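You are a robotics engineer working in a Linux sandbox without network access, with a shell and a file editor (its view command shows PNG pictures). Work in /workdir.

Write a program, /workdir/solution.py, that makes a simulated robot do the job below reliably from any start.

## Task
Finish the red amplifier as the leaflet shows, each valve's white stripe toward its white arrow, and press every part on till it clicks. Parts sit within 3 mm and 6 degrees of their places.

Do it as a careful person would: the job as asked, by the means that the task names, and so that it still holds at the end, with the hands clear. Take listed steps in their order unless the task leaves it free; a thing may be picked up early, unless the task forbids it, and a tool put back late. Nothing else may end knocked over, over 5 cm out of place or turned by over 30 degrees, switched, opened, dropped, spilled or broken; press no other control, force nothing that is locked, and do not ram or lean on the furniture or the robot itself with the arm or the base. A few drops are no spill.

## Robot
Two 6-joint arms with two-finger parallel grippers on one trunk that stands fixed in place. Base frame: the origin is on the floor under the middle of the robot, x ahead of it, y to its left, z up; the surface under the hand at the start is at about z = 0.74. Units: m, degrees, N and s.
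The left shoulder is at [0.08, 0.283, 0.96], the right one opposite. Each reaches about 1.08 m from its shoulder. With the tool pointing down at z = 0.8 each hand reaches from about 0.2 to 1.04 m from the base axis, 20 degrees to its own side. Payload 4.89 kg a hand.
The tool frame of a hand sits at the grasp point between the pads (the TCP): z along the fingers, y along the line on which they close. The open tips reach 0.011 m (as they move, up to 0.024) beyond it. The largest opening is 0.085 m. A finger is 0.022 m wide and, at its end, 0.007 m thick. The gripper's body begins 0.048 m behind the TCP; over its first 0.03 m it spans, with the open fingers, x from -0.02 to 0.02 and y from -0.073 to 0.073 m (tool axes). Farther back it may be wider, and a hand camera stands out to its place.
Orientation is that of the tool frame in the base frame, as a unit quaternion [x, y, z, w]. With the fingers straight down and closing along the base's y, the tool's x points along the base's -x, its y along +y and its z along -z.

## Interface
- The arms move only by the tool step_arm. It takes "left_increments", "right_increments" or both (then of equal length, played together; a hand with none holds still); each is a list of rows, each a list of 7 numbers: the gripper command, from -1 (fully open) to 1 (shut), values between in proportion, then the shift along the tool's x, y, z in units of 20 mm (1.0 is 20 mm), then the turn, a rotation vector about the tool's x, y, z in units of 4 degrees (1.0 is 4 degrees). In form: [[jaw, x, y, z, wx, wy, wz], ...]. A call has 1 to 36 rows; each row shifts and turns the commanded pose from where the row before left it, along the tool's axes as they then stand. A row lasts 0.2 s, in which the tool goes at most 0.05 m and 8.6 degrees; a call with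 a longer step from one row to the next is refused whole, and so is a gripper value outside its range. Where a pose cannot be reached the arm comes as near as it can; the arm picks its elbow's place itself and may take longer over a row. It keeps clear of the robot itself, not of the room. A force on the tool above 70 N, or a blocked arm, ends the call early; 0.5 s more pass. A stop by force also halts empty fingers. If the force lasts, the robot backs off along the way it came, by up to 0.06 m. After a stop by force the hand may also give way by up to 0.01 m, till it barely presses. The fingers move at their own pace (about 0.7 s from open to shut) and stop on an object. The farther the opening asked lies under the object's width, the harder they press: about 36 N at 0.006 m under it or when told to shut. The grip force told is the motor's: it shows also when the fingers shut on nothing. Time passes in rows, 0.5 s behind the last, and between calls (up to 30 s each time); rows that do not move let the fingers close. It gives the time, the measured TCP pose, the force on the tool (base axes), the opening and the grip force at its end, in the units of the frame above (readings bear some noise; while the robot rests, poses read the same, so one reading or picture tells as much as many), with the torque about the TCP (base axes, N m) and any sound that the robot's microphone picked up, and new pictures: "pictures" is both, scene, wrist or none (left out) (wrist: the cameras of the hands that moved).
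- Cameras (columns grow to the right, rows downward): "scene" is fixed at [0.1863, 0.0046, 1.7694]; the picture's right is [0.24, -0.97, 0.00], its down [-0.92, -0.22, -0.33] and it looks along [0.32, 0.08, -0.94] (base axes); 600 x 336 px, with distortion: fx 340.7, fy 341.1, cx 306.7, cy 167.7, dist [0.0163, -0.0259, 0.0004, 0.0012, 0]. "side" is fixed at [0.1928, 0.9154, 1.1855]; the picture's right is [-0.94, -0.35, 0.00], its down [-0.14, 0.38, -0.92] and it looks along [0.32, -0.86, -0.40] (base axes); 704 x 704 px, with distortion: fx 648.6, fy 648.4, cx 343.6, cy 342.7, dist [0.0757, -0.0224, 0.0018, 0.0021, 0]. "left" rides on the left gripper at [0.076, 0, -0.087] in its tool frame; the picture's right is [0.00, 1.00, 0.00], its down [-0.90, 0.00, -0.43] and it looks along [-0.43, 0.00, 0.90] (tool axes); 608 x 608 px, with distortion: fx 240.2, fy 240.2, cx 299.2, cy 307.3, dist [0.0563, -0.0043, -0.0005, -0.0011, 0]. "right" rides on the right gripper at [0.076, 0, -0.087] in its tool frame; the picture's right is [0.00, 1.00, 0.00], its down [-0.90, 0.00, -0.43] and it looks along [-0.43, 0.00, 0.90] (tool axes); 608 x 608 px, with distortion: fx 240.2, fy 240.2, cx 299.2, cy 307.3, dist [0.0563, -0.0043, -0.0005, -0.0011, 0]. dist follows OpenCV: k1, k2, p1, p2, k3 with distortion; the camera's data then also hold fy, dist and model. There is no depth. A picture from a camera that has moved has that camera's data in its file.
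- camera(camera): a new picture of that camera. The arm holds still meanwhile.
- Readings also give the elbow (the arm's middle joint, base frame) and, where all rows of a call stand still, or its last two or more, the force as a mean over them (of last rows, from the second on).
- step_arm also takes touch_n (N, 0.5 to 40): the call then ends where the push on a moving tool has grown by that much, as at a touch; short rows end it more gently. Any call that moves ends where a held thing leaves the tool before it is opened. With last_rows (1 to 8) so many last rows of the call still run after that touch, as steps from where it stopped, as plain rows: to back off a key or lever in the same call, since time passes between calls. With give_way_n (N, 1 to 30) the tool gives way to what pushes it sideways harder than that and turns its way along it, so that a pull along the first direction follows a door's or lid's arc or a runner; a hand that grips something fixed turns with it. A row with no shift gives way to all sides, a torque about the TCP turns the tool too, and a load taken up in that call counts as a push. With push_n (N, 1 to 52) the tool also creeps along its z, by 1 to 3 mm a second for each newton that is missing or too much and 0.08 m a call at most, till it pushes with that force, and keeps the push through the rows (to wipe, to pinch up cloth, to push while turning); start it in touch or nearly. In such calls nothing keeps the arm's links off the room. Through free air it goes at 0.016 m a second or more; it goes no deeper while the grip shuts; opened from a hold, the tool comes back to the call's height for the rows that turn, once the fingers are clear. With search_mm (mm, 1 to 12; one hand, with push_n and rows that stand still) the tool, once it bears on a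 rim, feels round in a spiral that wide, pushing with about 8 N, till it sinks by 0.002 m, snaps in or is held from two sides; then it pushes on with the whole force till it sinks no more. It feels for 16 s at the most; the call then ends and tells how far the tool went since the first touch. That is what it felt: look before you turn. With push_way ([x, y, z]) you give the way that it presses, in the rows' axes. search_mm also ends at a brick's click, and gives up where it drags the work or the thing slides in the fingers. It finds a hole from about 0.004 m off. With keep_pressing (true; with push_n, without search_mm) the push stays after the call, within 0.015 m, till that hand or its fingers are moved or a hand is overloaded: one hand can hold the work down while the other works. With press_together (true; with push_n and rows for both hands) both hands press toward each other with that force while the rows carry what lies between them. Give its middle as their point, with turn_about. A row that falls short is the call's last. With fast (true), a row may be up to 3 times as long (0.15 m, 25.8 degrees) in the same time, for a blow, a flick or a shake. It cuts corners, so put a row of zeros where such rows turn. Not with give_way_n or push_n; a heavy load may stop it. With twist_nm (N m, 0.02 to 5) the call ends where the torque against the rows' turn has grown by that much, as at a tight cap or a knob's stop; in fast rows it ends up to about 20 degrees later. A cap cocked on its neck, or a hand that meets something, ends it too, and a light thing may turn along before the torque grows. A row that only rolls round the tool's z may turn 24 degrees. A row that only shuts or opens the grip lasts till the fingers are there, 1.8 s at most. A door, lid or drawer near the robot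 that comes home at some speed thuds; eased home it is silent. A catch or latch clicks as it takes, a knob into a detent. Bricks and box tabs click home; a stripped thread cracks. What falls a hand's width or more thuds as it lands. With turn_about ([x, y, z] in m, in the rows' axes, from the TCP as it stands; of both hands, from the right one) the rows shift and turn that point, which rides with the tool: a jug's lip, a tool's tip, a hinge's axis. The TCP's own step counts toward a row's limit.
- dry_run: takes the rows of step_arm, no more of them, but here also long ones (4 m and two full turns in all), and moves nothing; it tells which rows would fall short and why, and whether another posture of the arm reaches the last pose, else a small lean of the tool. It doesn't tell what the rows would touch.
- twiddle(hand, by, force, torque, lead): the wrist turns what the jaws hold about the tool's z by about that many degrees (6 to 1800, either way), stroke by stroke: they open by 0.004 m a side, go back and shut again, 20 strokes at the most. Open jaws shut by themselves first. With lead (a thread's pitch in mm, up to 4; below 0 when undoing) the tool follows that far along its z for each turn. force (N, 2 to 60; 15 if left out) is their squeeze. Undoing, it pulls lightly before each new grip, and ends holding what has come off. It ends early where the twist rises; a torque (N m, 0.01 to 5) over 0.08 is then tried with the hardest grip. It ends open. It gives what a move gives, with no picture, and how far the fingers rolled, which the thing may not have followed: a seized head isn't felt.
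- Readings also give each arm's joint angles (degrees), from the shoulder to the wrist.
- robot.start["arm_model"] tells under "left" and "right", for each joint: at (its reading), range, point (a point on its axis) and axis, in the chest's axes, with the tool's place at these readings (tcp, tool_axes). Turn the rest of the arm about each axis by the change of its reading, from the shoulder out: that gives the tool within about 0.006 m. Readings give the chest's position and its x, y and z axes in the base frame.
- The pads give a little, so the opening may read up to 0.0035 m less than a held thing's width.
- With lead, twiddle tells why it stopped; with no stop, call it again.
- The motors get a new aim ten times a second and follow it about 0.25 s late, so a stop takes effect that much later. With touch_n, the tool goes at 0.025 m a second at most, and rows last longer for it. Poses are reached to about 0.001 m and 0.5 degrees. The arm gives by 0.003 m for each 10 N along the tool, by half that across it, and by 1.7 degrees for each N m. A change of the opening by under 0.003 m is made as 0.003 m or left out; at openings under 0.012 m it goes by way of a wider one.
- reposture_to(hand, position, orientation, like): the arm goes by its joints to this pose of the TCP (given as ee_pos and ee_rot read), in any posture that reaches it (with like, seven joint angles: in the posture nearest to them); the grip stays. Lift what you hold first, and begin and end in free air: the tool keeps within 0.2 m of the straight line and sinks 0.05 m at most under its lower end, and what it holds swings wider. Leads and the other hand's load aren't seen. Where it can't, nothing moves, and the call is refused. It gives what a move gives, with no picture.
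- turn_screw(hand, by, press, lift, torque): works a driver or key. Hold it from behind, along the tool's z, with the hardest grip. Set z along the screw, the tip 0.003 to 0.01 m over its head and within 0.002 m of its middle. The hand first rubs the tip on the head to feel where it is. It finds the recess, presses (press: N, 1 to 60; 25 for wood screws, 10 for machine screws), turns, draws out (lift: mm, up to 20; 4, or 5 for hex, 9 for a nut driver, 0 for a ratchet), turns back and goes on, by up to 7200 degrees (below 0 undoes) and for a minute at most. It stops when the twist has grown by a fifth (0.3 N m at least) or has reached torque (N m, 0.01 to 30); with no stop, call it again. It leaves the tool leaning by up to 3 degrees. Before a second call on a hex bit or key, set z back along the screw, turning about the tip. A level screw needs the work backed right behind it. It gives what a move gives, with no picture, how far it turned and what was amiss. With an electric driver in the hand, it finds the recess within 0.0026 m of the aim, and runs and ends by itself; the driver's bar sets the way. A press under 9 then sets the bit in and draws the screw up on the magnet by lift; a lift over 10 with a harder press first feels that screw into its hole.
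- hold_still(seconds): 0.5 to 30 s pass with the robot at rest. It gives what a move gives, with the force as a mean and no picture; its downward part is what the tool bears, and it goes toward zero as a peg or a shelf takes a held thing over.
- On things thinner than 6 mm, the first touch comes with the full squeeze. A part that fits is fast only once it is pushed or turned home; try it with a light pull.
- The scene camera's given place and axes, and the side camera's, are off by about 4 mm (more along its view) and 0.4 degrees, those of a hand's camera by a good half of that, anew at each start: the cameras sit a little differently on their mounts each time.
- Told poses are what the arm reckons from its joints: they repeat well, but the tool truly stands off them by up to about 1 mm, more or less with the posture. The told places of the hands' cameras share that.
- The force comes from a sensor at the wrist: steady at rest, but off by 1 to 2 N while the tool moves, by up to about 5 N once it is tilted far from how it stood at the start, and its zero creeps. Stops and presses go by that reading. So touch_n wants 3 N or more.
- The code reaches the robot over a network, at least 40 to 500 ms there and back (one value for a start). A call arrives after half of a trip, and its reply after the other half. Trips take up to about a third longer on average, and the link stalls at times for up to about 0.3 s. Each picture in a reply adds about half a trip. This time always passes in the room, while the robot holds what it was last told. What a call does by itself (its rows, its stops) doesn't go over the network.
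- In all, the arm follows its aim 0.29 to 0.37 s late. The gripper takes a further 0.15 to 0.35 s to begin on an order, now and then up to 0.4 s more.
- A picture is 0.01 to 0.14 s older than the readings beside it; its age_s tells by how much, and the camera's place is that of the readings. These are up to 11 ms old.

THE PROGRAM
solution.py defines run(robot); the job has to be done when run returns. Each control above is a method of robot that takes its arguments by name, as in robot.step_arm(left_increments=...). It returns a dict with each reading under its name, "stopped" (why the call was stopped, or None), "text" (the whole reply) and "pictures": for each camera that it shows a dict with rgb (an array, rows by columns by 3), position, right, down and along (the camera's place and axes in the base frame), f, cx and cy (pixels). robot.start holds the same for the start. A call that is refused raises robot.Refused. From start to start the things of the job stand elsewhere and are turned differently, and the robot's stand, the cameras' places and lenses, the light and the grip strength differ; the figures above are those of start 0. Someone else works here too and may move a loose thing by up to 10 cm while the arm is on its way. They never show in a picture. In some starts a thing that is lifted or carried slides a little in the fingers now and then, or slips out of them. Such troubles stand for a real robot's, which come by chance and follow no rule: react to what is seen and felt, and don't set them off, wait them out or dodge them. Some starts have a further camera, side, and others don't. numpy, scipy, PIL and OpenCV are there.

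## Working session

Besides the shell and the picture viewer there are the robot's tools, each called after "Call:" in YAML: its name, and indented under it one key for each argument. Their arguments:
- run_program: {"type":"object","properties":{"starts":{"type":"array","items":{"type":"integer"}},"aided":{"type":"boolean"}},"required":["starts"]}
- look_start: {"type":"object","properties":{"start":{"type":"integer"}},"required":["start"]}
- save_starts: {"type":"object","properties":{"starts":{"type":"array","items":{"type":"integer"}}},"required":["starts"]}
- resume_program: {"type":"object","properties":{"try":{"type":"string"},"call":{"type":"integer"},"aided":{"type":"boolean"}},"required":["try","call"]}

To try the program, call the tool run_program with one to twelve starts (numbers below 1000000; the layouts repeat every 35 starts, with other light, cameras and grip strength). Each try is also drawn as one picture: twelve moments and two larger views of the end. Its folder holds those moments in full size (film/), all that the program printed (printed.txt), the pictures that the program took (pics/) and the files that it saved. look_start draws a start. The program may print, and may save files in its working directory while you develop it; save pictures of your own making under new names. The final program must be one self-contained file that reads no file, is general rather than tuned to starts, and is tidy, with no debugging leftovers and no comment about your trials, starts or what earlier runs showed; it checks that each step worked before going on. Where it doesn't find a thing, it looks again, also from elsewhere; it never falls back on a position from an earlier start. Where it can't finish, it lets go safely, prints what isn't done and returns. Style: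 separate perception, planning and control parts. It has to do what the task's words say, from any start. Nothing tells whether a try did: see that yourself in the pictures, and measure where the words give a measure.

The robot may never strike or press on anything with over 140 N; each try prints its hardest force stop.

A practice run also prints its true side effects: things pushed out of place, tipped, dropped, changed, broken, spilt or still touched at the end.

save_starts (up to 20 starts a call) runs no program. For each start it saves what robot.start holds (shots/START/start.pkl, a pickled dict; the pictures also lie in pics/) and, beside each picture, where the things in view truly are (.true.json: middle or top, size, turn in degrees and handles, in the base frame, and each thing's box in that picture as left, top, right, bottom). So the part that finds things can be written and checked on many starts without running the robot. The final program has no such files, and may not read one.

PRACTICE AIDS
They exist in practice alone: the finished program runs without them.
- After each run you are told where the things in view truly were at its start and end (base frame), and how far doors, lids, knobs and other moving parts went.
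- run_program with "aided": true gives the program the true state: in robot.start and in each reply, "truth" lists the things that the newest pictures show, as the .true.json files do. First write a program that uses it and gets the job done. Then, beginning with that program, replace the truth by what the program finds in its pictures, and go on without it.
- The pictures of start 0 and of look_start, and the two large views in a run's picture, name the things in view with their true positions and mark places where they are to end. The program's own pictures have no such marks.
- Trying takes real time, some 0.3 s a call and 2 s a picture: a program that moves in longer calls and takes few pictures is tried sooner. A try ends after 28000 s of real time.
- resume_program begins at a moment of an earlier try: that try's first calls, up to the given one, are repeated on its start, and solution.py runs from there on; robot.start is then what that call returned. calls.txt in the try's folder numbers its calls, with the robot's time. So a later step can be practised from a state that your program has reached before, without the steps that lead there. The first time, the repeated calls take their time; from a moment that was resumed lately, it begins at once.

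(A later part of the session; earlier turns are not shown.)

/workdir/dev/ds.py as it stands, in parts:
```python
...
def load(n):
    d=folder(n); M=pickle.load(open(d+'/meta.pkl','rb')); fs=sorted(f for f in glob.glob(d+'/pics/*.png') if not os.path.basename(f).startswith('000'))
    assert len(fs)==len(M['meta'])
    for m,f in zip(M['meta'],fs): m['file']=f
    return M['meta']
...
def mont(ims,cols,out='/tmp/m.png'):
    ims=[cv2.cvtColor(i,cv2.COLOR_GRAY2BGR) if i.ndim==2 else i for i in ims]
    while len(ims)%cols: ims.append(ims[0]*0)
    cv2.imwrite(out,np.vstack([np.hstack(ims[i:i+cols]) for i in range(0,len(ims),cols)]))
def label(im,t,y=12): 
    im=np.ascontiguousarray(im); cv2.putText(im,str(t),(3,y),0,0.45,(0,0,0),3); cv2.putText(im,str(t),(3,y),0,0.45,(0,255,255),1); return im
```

View /tmp/m.png

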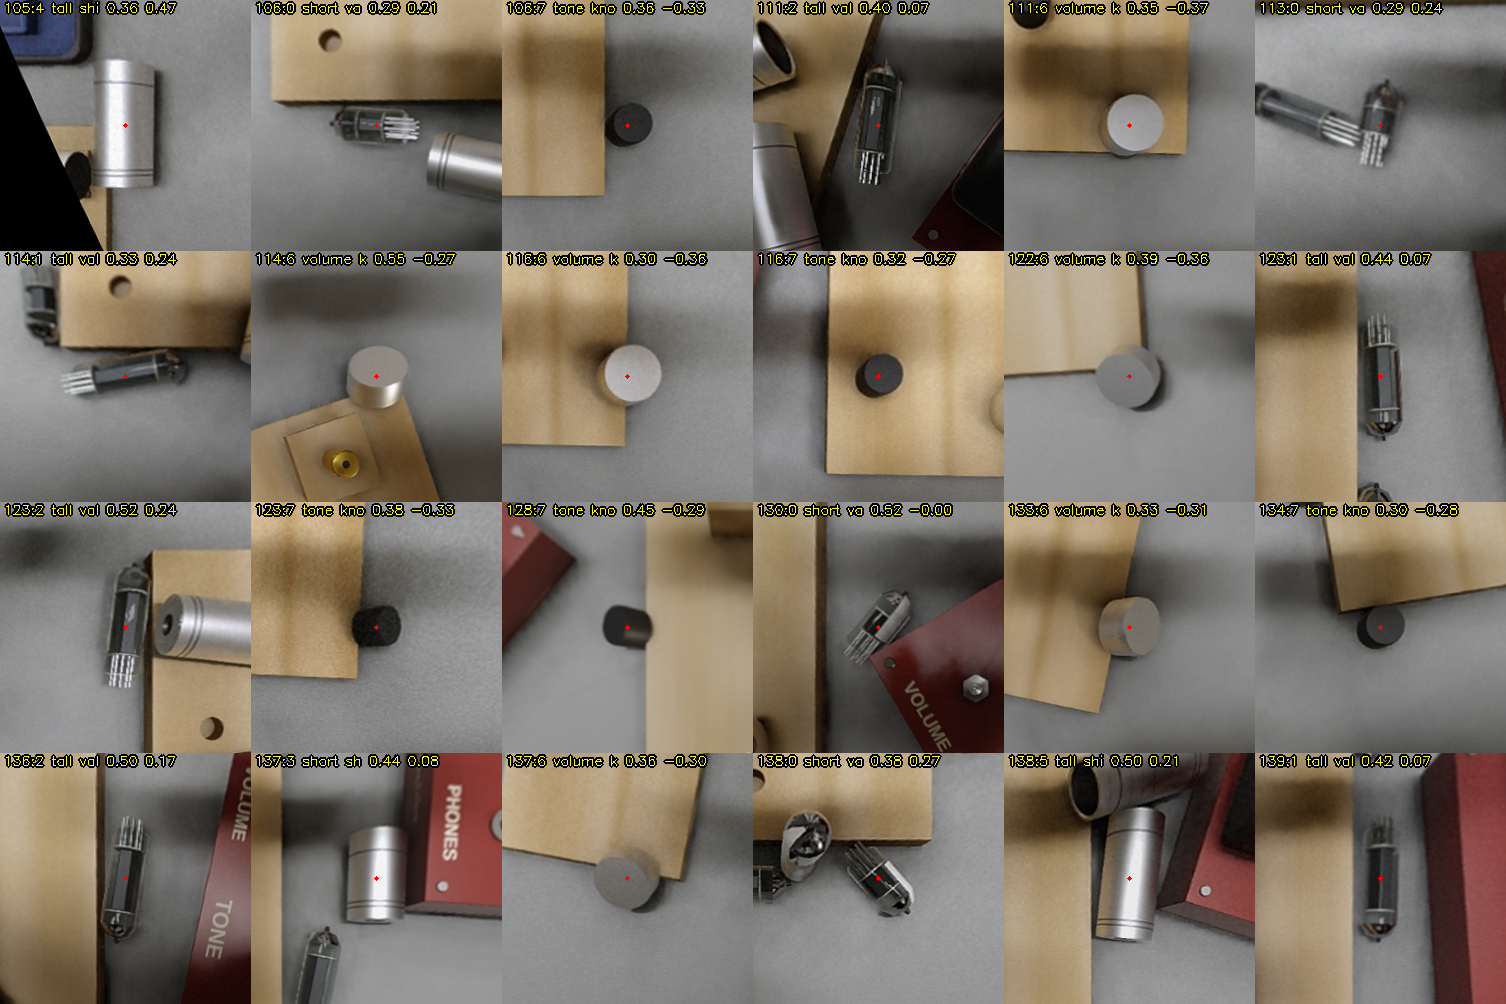

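Call:
run_program:
  starts: [19,5]
  aided: true

```text
start 19: the program ran to its end; ended at 487 s after 262 calls; force stops 0; side effects: none; picture: runs/019_start19/film.png
truly, at the start (base frame, m): headphone amplifier middle [0.443, 0.006, 0.784], turned -49.0 degrees; short valve middle [0.552, 0.156, 0.75], turned -69.0 degrees; tall valve middle [0.614, 0.165, 0.75], turned -68.0 degrees; tall valve middle [0.632, 0.31, 0.75], turned 80.0 degrees; short valve shield middle [0.448, 0.213, 0.77], turned 174.0 degrees; tall valve shield middle [0.478, 0.348, 0.764], turned 158.0 degrees; tall valve shield middle [0.388, 0.251, 0.766], turned 135.0 degrees; volume knob middle [0.539, -0.279, 0.754], turned -80.0 degrees; tone knob middle [0.62, -0.279, 0.752], turned 48.0 degrees; jack adapter middle [0.575, -0.205, 0.779], turned -90.0 degrees; knob board middle [0.505, -0.205, 0.761], turned -90.0 degrees; valve board middle [0.505, 0.255, 0.747], turned -90.0 degrees; amplifier leaflet middle [0.809, 0.039, 0.873], turned -80.0 degrees; recorder foot joint middle [0.43, 0.53, 0.762], turned -90.0 degrees
truly, at the end (base frame, m): headphone amplifier middle [0.443, 0.006, 0.784], turned -49.0 degrees; short valve middle [0.348, -0.36, 0.764], turned 165.0 degrees; tall valve middle [0.401, -0.361, 0.775], turned 95.0 degrees; tall valve middle [0.632, 0.31, 0.75], turned 80.0 degrees; short valve shield middle [0.451, -0.36, 0.765], turned 125.0 degrees; tall valve shield middle [0.501, -0.36, 0.776], turned 136.0 degrees; tall valve shield middle [0.551, -0.361, 0.776], turned 101.0 degrees; volume knob middle [0.539, -0.279, 0.754], turned -80.0 degrees; tone knob middle [0.599, 0.419, 0.749], turned 15.0 degrees; jack adapter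 middle [0.575, -0.205, 0.779], turned -90.0 degrees; recorder foot joint middle [0.43, 0.53, 0.762], turned -90.0 degrees; recorder middle joint middle [0.367, 0.605, 0.76], turned -90.0 degrees; recorder head joint middle [0.43, 0.647, 0.763], turned -90.0 degrees; recorder rest middle [0.4, 0.605, 0.746], turned -90.0 degrees; recorder case middle [0.585, 0.61, 0.749], turned -90.0 degrees; valve board middle [0.505, 0.255, 0.747], turned -90.0 degrees

start 5: the program ran to its end; ended at 312 s after 176 calls; force stops 0; side effects: none; picture: runs/019_start5/film.png
truly, at the start (base frame, m): headphone amplifier middle [0.48, -0.043, 0.784], turned -122.0 degrees; short valve middle [0.415, 0.103, 0.751], turned -129.0 degrees; tall valve middle [0.442, 0.291, 0.775], turned -178.0 degrees; tall valve middle [0.585, 0.113, 0.75], turned -87.0 degrees; short valve shield middle [0.553, 0.243, 0.77], turned -165.0 degrees; tall valve shield middle [0.478, 0.348, 0.756], turned -72.0 degrees; tall valve shield middle [0.369, 0.184, 0.756], turned -173.0 degrees; volume knob middle [0.51, -0.332, 0.755], turned -174.0 degrees; tone knob middle [0.432, -0.217, 0.759], turned -169.0 degrees; jack adapter middle [0.551, -0.262, 0.779], turned -90.0 degrees; valve board middle [0.505, 0.205, 0.747], turned -90.0 degrees; recorder case middle [0.585, 0.56, 0.749], turned -90.0 degrees; recorder foot joint middle [0.429, 0.48, 0.762], turned -90.0 degrees; knob board middle [0.481, -0.262, 0.761], turned -90.0 degrees; amplifier leaflet middle [0.819, 0.025, 0.873], turned -97.0 degrees; recorder head joint middle [0.429, 0.597, 0.763], turned -90.0 degrees
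truly, at the end (base frame, m): headphone amplifier middle [0.48, -0.043, 0.784], turned -122.0 degrees; short valve middle [0.351, -0.36, 0.764], turned -135.0 degrees; tall valve middle [0.442, 0.291, 0.775], turned -178.0 degrees; tall valve middle [0.585, 0.113, 0.75], turned -87.0 degrees; short valve shield middle [0.4, -0.36, 0.765], turned 90.0 degrees; tall valve shield middle [0.45, -0.359, 0.776], turned -75.0 degrees; tall valve shield middle [0.493, -0.409, 0.756], turned -8.0 degrees; volume knob middle [0.51, -0.332, 0.755], turned -174.0 degrees; tone knob middle [0.432, -0.217, 0.759], turned -169.0 degrees; jack adapter middle [0.551, -0.262, 0.779], turned -90.0 degrees; recorder foot joint middle [0.429, 0.48, 0.762], turned -90.0 degrees; recorder middle joint middle [0.367, 0.555, 0.76], turned -90.0 degrees; recorder head joint middle [0.429, 0.597, 0.763], turned -90.0 degrees; recorder rest middle [0.4, 0.555, 0.746], turned -90.0 degrees; recorder case middle [0.585, 0.56, 0.749], turned -90.0 degrees; knob board middle [0.481, -0.262, 0.761], turned -90.0 degrees
```

```bash
cd /workdir; cut -c1-150 runs/019_start19/log.txt; cd dev; cat > t20.py <<'E'
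from lib import *
import sys
ims=[]
for r in sys.argv[1:]:
  S=pickle.load(open(f'/workdir/runs/{r}/shots.pkl','rb'))
  for i,s in enumerate(S):
    im=s['pic']['rgb'][90:300,235:365,::-1]; ims.append(label(cv2.resize(im,None,fx=1.4,fy=1.4,interpolation=2),s['name'][:9]))
mont(ims[:12]+ims[20:32],8)
a=cv2.imread('/tmp/m.png'); S=pickle.load(open(f'/workdir/runs/{sys.argv[1]}/shots.pkl','rb'))
b=np.hstack([S[0]['pic']['rgb'][:400,100:500,::-1]]+[cv2.resize(s['own']['rgb'][250:450,234:366,::-1],None,fx=2,fy=2) for s in [x for x in S if x['own']][:3]+[x for x in S if x['own']][-1:]])
cv2.imwrite('/tmp/m.png',np.vstack([a,b[:,:a.shape[1]]]))
E
python t20.py 019_start19 019_start5
```

```text
layout 124
short valve merit 16.2 open 0.037 True [ 0.0002 -0.0005 -1.    ]
  hit False [0.4641 0.0179 0.0993]
  width 0.02
  place [0.48 0.   0.96] [ 0.     -0.7071  0.7071] depth 0.023 gap 0.007289668060032276
  hit False [-0.6     0.0004 -0.0808]
  width 0.0204 [1.6 3.9 2.9]
tall valve merit 14.4 open 0.031 True [-0.0626  0.1615 -0.9849]
  hit False [-0.7799 -0.0454  0.0157]
  width 0.0208
  place [0.48 0.   0.96] [ 0.     -0.7071  0.7071] depth 0.032 gap 0.016989602236899683
  hit False [ 0.3998 -0.2124 -0.6971]
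  width 0.0208 [0.9 3.9 4. ]
tall valve merit 12.1 open 0.037 False [-0.3041  0.0573 -0.9509]
short shield merit 15.3 open 0.042 True [-0.3075  0.035  -0.9509]
  hit False [-0.4997  0.2087  0.4426]
  width 0.032
  place [0.48 0.   0.96] [ 0.     -0.7071  0.7071] depth 0.019529664928276402 gap 0.008708919121419335
  hit False [-0.1001 -0.1413  0.0489]
  width 0.032 [1.2 1.4 4.3]
tall shield merit 17.9 open 0.048 True [-0.0369 -0.2391 -0.9703]
  hit False [0.1463 0.2875 0.8895]
  width 0.0312
  place [0.48 0.   0.96] [ 0.     -0.7071  0.7071] depth 0.02378783546784094 gap 0.011675176252259042
  hit False [0.8003 0.353  0.3561]
  width 0.0316 [0.8 3.7 2.1]
tall shield merit 17.3 open 0.048 True [-0.0002 -0.0008 -1.    ]
  hit False [-0.404   0.3304 -0.3804]
  width 0.0316
  place [0.48 0.   0.96] [ 0.     -0.7071  0.7071] depth 0.03 gap 0.028700004372120728
  hit False [ 0.0998 -0.0709 -0.6235]
  width 0.032 [1. 3. 3.]
volume knob merit 13.9 open 0.050 True [-0.0182  0.3415 -0.9397]
tone knob merit 16.1 open 0.040 True [-0.0006 -0.0007 -1.    ]
  hit False [-0.0992 -0.0706  0.1539]
  width 0.0231
  place [0.48 0.   0.96] [0.     0.7071 0.7071] depth 0.009064245954803587 gap 0.0056527895537936855
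  hit False [-0.0003 -0.4243  0.1894]
  width 0.0231 [-0.1  0.2 -0.7]
```

View /tmp/m.png

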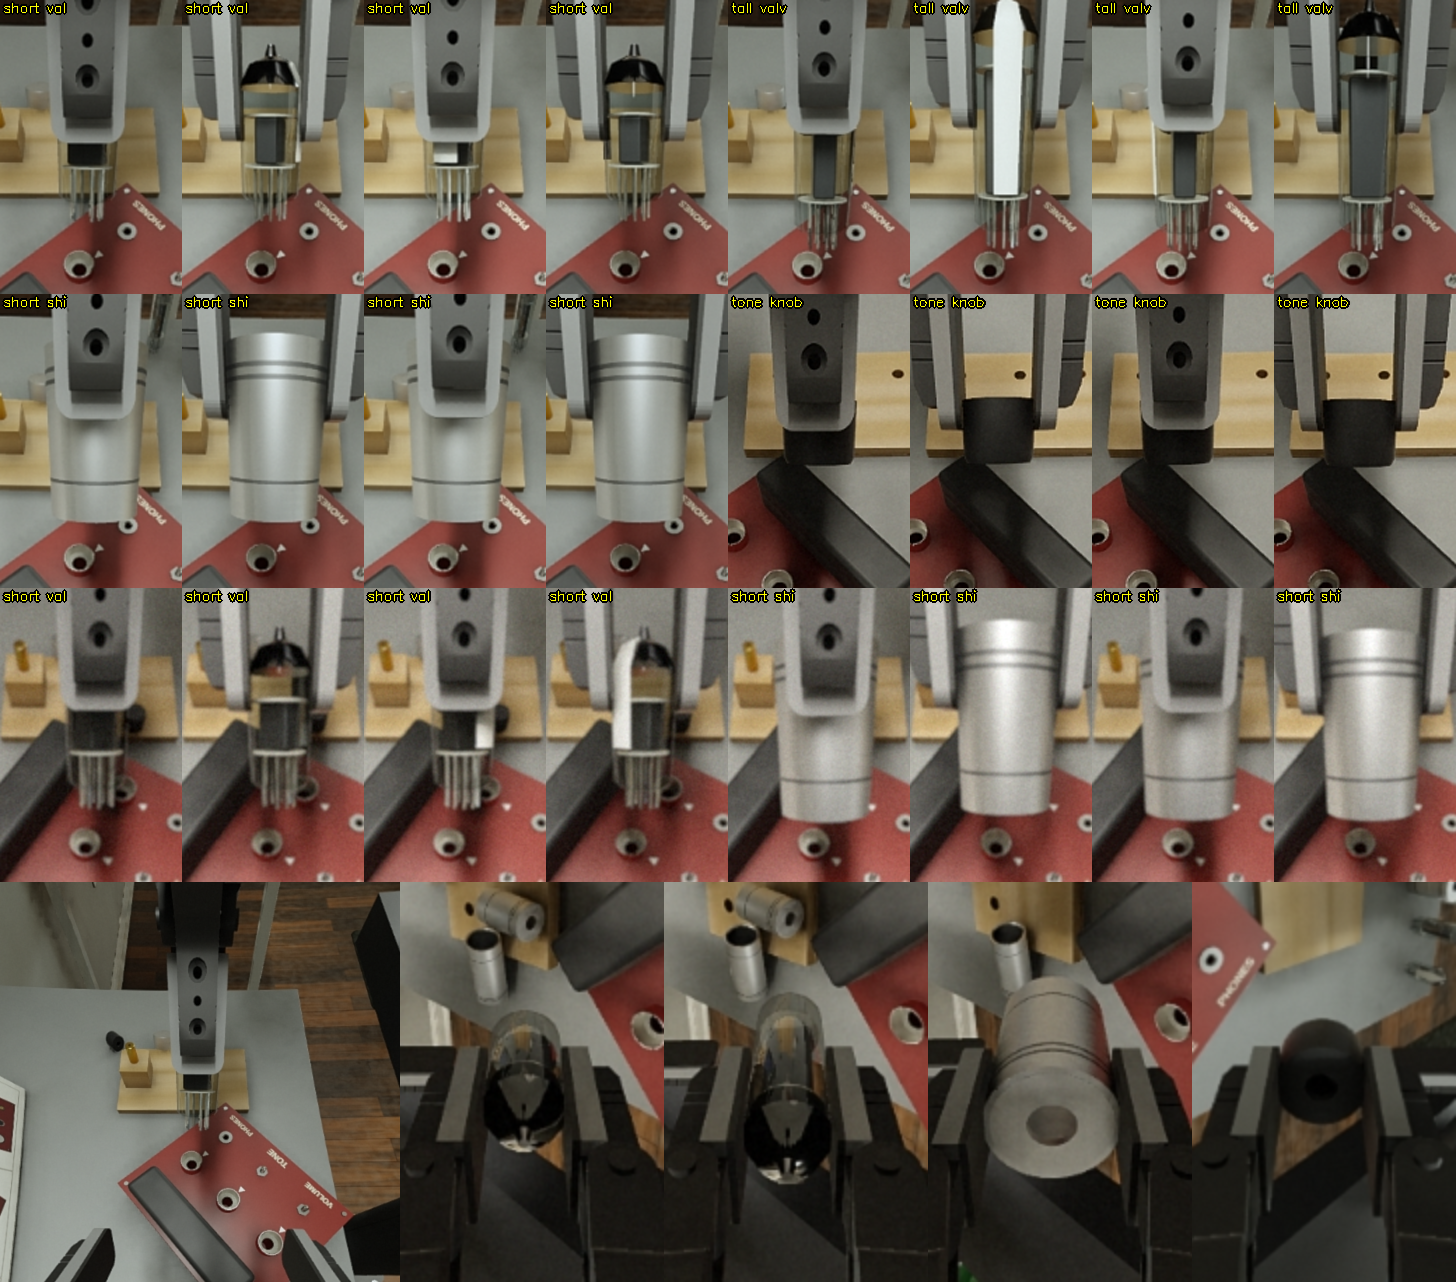

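```bash
cd /workdir/dev; while pgrep -f tr1.py >/dev/null; do sleep 5; done; grep '|' tr2.log | cut -c1-220; grep -o '\[[^]]*\]' tr2.log | tr -d '[]' | tr '/' ' ' | awk '{a[NR%2]=a[NR%2]" "$1"/"$2} END{print a[1]; print a[0]}'; python tr2.py 40 2
```

```text
105  | tall shield z-0.0 true 0.15 cand 0.07 [0.15/0.03] [0.29/0.00]
108  | tall valve z0.0 true -0.02 cand 0.01 [-0.02/0.10] [0.45/0.00]
119  | tall shield z0.0 true 0.30 cand 0.12 [0.29/0.10] [0.51/0.00]
124  | short valve z0.0 true 0.03 cand 0.04 [0.03/0.06] [0.58/0.10]
132  [0.34/0.08] | NEAR tall valve z0.0 -> tall shield 0.26 (0.25) d19 a177 [0.37/0.00]
138  | tall valve z1.0 true 0.33 cand 0.00 [0.33/0.11] [0.37/0.06]
 0.15/0.03 0.35/0.01 0.24/0.12 -0.02/0.10 0.28/0.03 0.30/0.13 0.45/0.03 0.33/0.15 0.21/0.06 0.31/0.15 0.25/0.18 0.46/0.07 0.25/0.04 0.24/0.39 0.29/0.10 0.42/0.04 0.47/0.05 0.34/0.08 0.49/0.14 0.03/0.06 0.42/0.07 0.49/0.05 0.27/0.16 0.43/0.12 0.14/0.14 0.23/0.07 0.37/0.07 0.34/0.08 0.46/0.02 0.19/0.03 0.22/0.08 0.37/0.13 0.38/0.10 0.33/0.11 0.28/0.00
 0.29/0.00 0.42/0.00 0.47/0.00 0.45/0.00 0.10/0.00 0.50/0.00 0.60/0.00 0.51/0.04 0.53/0.10 0.28/0.13 0.63/0.00 0.53/0.00 0.29/0.00 0.54/0.27 0.51/0.00 0.46/0.00 0.52/0.11 0.51/0.00 0.46/0.00 0.58/0.10 0.37/0.01 0.56/0.05 0.31/0.08 0.48/0.03 0.59/0.07 0.44/0.00 0.48/0.00 0.37/0.00 0.49/0.00 0.45/0.00 0.50/0.00 0.49/0.00 0.44/0.00 0.37/0.06 0.50/0.00
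valve old pos 530 [-0.02  0.22  0.31  0.54] neg 3041 [0.05 0.23 0.34 0.48] overlap 0.056
valve cv pos 530 [0.05 0.2  0.3  0.52] neg 3041 [-0.01  0.2   0.3   0.44] overlap 0.048
valve fit pos 530 [0.09 0.23 0.31 0.54] neg 3041 [-0.02  0.19  0.29  0.44] overlap 0.038
shield old pos 603 [0.07 0.21 0.28 0.54] neg 3241 [0.01 0.22 0.29 0.39] overlap 0.049
shield cv pos 603 [0.1  0.22 0.27 0.52] neg 3241 [0.   0.23 0.29 0.44] overlap 0.065
shield fit pos 603 [0.12 0.23 0.28 0.54] neg 3241 [-0.    0.22  0.29  0.43] overlap 0.052
knob old pos 594 [0.1  0.29 0.37 0.56] neg 1039 [0.06 0.25 0.35 0.43] overlap 0.043
knob cv pos 594 [0.11 0.28 0.37 0.56] neg 1039 [0.03 0.3  0.39 0.44] overlap 0.061
knob fit pos 594 [0.14 0.3  0.38 0.56] neg 1039 [0.02 0.29 0.38 0.43] overlap 0.053
```

```bash
cd /workdir; ls; cd dev; ls -la . src; cat mk.sh env.sh; cat src/00_head.py src/05_pose.py src/10_shapes.py
```

```text
dev
pics
runs
shots
solution.py
start0
summ.py
.:
total 37068
drwxr-xr-x 5 agent agent     4096 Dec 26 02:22 .
drwxr-xr-x 7 agent agent     4096 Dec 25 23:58 ..
-rw-r--r-- 1 agent agent     3468 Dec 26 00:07 base0.py
-rw-r--r-- 1 agent agent     4392 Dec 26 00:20 base1.py
-rw-r--r-- 1 agent agent    17213 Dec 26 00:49 calib.pkl
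-rw-r--r-- 1 agent agent      563 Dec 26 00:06 cams.py
-rw-r--r-- 1 agent agent    56626 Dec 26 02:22 coarse.pkl
-rw-r--r-- 1 agent agent     3435 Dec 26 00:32 d1.py
-rw-r--r-- 1 agent agent     1303 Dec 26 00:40 ds.py
-rw-r--r-- 1 agent agent     1384 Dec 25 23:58 e1.py
-rw-r--r-- 1 agent agent     1597 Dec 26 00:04 e2.py
-rw-r--r-- 1 agent agent      940 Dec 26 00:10 e3.py
-rw-r--r-- 1 agent agent     2576 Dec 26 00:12 e4.py
-rw-r--r-- 1 agent agent     1151 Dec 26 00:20 e5.py
-rw-r--r-- 1 agent agent     1664 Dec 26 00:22 e6.py
-rw-r--r-- 1 agent agent      411 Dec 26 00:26 e7.py
-rw-r--r-- 1 agent agent      116 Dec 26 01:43 env.sh
-rw-r--r-- 1 agent agent  3881764 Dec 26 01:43 feat0.pkl
-rw-r--r-- 1 agent agent  3717298 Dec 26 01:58 feat1.pkl
-rw-r--r-- 1 agent agent  3914916 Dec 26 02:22 feat2.pkl
-rw-r--r-- 1 agent agent    24518 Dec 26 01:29 fix.pkl
-rw-r--r-- 1 agent agent      762 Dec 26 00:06 geo.py
-rw-r--r-- 1 agent agent     1865 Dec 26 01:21 lib.py
-rw-r--r-- 1 agent agent      123 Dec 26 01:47 mk.sh
-rw-r--r-- 1 agent agent      694 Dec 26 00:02 mont.py
drwxr-xr-x 2 agent agent     4096 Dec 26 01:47 next
-rw-r--r-- 1 agent agent     5795 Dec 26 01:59 parts0.py
-rw-r--r-- 1 agent agent     5815 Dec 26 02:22 parts_new.py
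-rw-r--r-- 1 agent agent 25784940 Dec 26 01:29 patch.pkl
drwxr-xr-x 2 agent agent     4096 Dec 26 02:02 src
drwxr-xr-x 2 agent agent     4096 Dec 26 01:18 src_old
-rw-r--r-- 1 agent agent      410 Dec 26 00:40 t1.py
-rw-r--r-- 1 agent agent      592 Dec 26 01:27 t10.py
-rw-r--r-- 1 agent agent     1337 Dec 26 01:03 t11.py
-rw-r--r-- 1 agent agent      885 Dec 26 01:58 t12.py
-rw-r--r-- 1 agent agent     1386 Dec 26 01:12 t13.py
-rw-r--r-- 1 agent agent      634 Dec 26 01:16 t14.py
-rw-r--r-- 1 agent agent      784 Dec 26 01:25 t15.py
-rw-r--r-- 1 agent agent      967 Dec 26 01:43 t16.py
-rw-r--r-- 1 agent agent     1018 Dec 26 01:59 t17.py
-rw-r--r-- 1 agent agent      480 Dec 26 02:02 t18.py
-rw-r--r-- 1 agent agent      642 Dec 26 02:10 t19.py
-rw-r--r-- 1 agent agent      423 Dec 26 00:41 t2.py
-rw-r--r-- 1 agent agent      646 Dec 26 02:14 t20.py
-rw-r--r-- 1 agent agent     1077 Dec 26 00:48 t3.py
-rw-r--r-- 1 agent agent     2046 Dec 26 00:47 t4.py
-rw-r--r-- 1 agent agent      537 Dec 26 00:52 t5.py
-rw-r--r-- 1 agent agent      816 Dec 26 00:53 t6.py
-rw-r--r-- 1 agent agent      686 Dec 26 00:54 t7.py
-rw-r--r-- 1 agent agent     1555 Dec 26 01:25 t8.py
-rw-r--r-- 1 agent agent      500 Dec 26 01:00 t9.py
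-rw-r--r-- 1 agent agent     2683 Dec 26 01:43 tr0.log
-rw-r--r-- 1 agent agent     2563 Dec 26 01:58 tr1.log
-rw-r--r-- 1 agent agent     4674 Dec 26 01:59 tr1.py
-rw-r--r-- 1 agent agent     1270 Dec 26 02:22 tr2.log
-rw-r--r-- 1 agent agent     1966 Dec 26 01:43 tr2.py
-rw-r--r-- 1 agent agent   129538 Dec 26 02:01 true.pkl
-rw-r--r-- 1 agent agent   129538 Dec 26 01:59 true0.pkl
-rw-r--r-- 1 agent agent     2763 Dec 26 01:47 x1.py
-rw-r--r-- 1 agent agent     3793 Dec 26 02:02 x2.py
-rw-r--r-- 1 agent agent    56371 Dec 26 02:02 x_data.py
-rw-r--r-- 1 agent agent      157 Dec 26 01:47 x_log.py

src:
total 84
drwxr-xr-x 2 agent agent  4096 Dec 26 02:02 .
drwxr-xr-x 5 agent agent  4096 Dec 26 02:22 ..
-rw-r--r-- 1 agent agent  1903 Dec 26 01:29 00_head.py
-rw-r--r-- 1 agent agent  1268 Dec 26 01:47 05_pose.py
-rw-r--r-- 1 agent agent  4563 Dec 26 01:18 10_shapes.py
-rw-r--r-- 1 agent agent  5821 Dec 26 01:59 12_parts.py
-rw-r--r-- 1 agent agent  8271 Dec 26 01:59 20_view.py
-rw-r--r-- 1 agent agent 11867 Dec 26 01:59 22_match.py
-rw-r--r-- 1 agent agent  5016 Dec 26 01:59 24_parts.py
-rw-r--r-- 1 agent agent  5862 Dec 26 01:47 30_body.py
-rw-r--r-- 1 agent agent  5798 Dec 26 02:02 32_grasp.py
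-rw-r--r-- 1 agent agent  3779 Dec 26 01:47 50_arm.py
cd /workdir/dev; cat src/*.py "$@" > ../solution.py; python -c "import ast;ast.parse(open('/workdir/solution.py').read())"
export OMP_NUM_THREADS=1 OPENBLAS_NUM_THREADS=1 MALLOC_TRIM_THRESHOLD_=2000000000 MALLOC_MMAP_THRESHOLD_=1000000000
"""Finish the valve amplifier: valves, shields, knobs and the jack adapter, in the leaflet's order.

The file has four parts: the shapes of the things, perception, planning and control.
Lengths are in metres and angles in degrees, all in the base frame unless said otherwise.
"""
from copy import copy
from dataclasses import dataclass, replace
from functools import lru_cache
from itertools import product

import cv2
import numpy as np
from scipy.ndimage import distance_transform_edt, map_coordinates
from scipy.optimize import least_squares
from scipy.spatial.transform import Rotation

MM = 0.001
UP = np.array([0.0, 0.0, 1.0])
ASKEW = np.array([0.61, 0.73, 0.31])    # a direction that no axis of interest takes
TABLE = 0.74
HANDS = ("left", "right")
SIDE = {"left": 1, "right": -1}


def unit(v):
    v = np.asarray(v, float)
    return v / np.maximum(np.linalg.norm(v, axis=-1, keepdims=True), 1e-12)


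def dot(a, b):
    return np.sum(a * b, axis=-1)


def turn(axis, angle):
    """Rotation matrices about axes by angles; both may be stacks."""
    return Rotation.from_rotvec(unit(axis) * np.radians(angle)[..., None]).as_matrix()


def frame(z, x):
    """Rotation matrices with the given z axis and an x axis as near to x as can be."""
    z, x = np.broadcast_arrays(unit(z), np.asarray(x, float))
    x = unit(x - z * dot(x, z)[..., None])
    return np.stack([x, np.cross(z, x), z], axis=-1)


def direction(bearing, lean=90.0):
    """Unit vectors that lean from straight up toward a bearing."""
    b, t = np.broadcast_arrays(np.radians(bearing), np.radians(lean))
    return np.stack([np.sin(t) * np.cos(b), np.sin(t) * np.sin(b), np.cos(t)], axis=-1)


def bearing_of(v):
    return np.degrees(np.arctan2(v[..., 1], v[..., 0]))


def angle_between(a, b):
    return np.degrees(np.arccos(np.clip(dot(unit(a), unit(b)), -1, 1)))


def wrap(angle):
    return (angle + 180) % 360 - 180

class Placed:
    """What has a centre and a rotation. Both may be stacks."""

    @property
    def axis(self):
        return self.rotation[..., 2]

    def at(self, points):
        """Points given in its own frame, in the base frame."""
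        points = np.asarray(points, float)
        return (self.centre if points.ndim == 1 else self.centre[..., None, :]) + points @ self.rotation.mT

    def local(self, points):
        return (points - self.centre) @ self.rotation

    def shifted(self, shift):
        return replace(self, centre=self.centre + shift)

    def ahead(self, distance):
        return self.shifted(self.axis * distance)

    def rolled(self, angle):
        return replace(self, rotation=self.rotation @ turn(UP, angle))

    def inverse(self):
        return Pose(-np.einsum("...ji,...j->...i", self.rotation, self.centre), self.rotation.mT)

    def __matmul__(self, inner):
        return replace(inner, centre=self.centre + np.einsum("...ij,...j->...i", self.rotation, inner.centre),
                       rotation=self.rotation @ inner.rotation)


@dataclass(eq=False)
class Pose(Placed):
    centre: np.ndarray
    rotation: np.ndarray

    def __getitem__(self, index):
        return Pose(self.centre[index], self.rotation[index])



# ---------------------------------------------------------------------------------------------
# Shapes of the things. Their figures are given in mm, in each thing's own frame.
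# A sample is a row: point, tangent, and the way along z that it must face to be seen (or zero).
# ---------------------------------------------------------------------------------------------

def line(a, b, n):
    a, b = np.array(a, float), np.array(b, float)
    return [[*(a + (b - a) * (i + 0.5) / n) * MM, *unit(b - a), 0] for i in range(n)]


def polygon(corners, z, n):
    return [s for a, b in zip(corners, [*corners[1:], corners[0]]) for s in line((*a, z), (*b, z), n)]


def rectangle(x0, x1, y0, y1, z, n):
    return polygon([(x0, y0), (x1, y0), (x1, y1), (x0, y1)], z, n)


def arc(centre, radius, n, span=(0, 360), facing=0):
    angles = span[0] + (np.arange(n) + 0.5) / n * (span[1] - span[0])
    return [[*(centre + radius * direction(a)) * MM, *direction(a + 90), facing] for a in angles]


def spots(xs, ys, zs, facing=0):
    return [[*np.multiply(point, MM), 0, 0, 0, facing] for point in product(xs, ys, zs)]


class Shape:
    """What a thing looks like and what room it takes.

    A cue is (layer of the picture, weight seen side-on, weight seen along z, samples). A fixture is made of
    boxes (x0, x1, y0, y1, z0, z1). A round part has a radius and a length; its z runs from foot to head.
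    """

    def __init__(self, name, cues, boxes=(), radius=0.0, length=0.0):
        self.name, self.radius, self.length = name, radius * MM, length * MM
        self.boxes = np.reshape(boxes, (-1, 3, 2)) * MM
        self.cues = {}
        for layer, side_on, end_on, samples in cues:
            rows = [[*sample, side_on / len(samples), end_on / len(samples)] for sample in samples]
            self.cues[layer] = np.float32([*self.cues.get(layer, []), *rows])


def fixture(name, edges, colours, boxes):
    return Shape(name, [(layer, weight, weight, samples) for layer, weight, samples in [("edge", 1.1, edges), *colours]],
                 boxes)


DECK, RIM = 43, 55.5
SOCKET_X, SOCKET_Y, CONTROL_Y = (-64, 0, 64), 7, -51

AMPLIFIER = fixture(
    "amplifier",
    rectangle(-105, 105, -90, 90, DECK, 20)
    + [s for x, y in product((-97, 97), (-82, 82)) for s in arc((x, y, 44.6), 2.5, 8)]
    + [s for x in SOCKET_X for s in polygon([(x, -10.3), (x - 4, -18.9), (x + 4, -18.9)], 43.3, 3)]
    + [s for x in SOCKET_X for s in arc((x, SOCKET_Y, RIM), 13.1, 16)]
    + [s for x in SOCKET_X[:2] for s in arc((x, CONTROL_Y, 45.8), 6.35, 6, span=(-30, 330))]
    + arc((64, CONTROL_Y, 45.7), 8.7, 16),
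    [("red", 1.0, spots((-92, -32, 32, 92), (-62, -25, 25), [DECK])),
     ("red", -0.5, spots((-60, -20, 20, 60), (60, 72), [88]))],
    [(-105, 105, -90, 90, 0, DECK), (-78, 78, 48, 88, 0, 88), (-77, 77, -6, 20, 0, RIM), (-72, 72, -58, -44, 0, 57)])


def board(name, x, y, z, edges, boxes):
    around = spots((-x - 12, x + 12), (-70, 0, 70), [z]) + spots((-40, 0, 40), (-y - 12, y + 12), [z])
    return fixture(name, rectangle(-x, x, -y, y, z, 16) + edges,
                   [("wood", 0.7, spots(np.linspace(8 - x, x - 8, 4), np.linspace(8 - y, y - 8, 5), [z])),
                    ("wood", -0.7, around)], [(-x, x, -y, y, 0, z)] + boxes)


VALVE_BOARD = board("valve board", 70, 105, 14, [s for y in (-70, 0, 70) for s in arc((-35, y, 14), 7, 6)], [])
KNOB_BOARD = board("knob board", 60, 100, 10, rectangle(-20, 20, 50, 90, 42, 5), [(-20, 20, 50, 90, 0, 42)])


def leaflet():
    """A card that leans back by 30 degrees. Its origin lies under its lowest middle picture."""
    lean = turn([1, 0, 0], 60)

    def on_card(samples):
        return [[*(lean @ s[:3] - [0, 0.02, 0]), *(lean @ s[3:6]), 0] for s in samples]

    return fixture("leaflet", on_card(rectangle(-210, 210, 3, 305, 0, 16) + rectangle(96, 175.5, 14, 82, 0, 5)),
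                   [("red", 1, on_card(spots((-150, -125, -15, 10, 120, 145), (28, 115, 203), [0]))),
                    ("red", -1, on_card(spots((-195, -70, 75, 195), (28, 115, 203), [0])))],
                   [(-210, 210, z * 0.577 - 21, 175, 0, z + 19) for z in range(0, 265, 19)])


LEAFLET = leaflet()


# A round part is drawn as seen from its +x side.

def flanks(radius, z0, z1, n, taper=0.0):
    return [s for side in (-1, 1) for s in line((0, side * radius, z0), (0, side * (radius - taper), z1), n)]


def near_arcs(radius, zs, n):
    return [s for z in zs for s in arc((0, 0, z), radius, n, (-75, 75))]


def far_arc(radius, z, n):
    return arc((0, 0, z), radius, n, (90, 270), np.sign(z))
```

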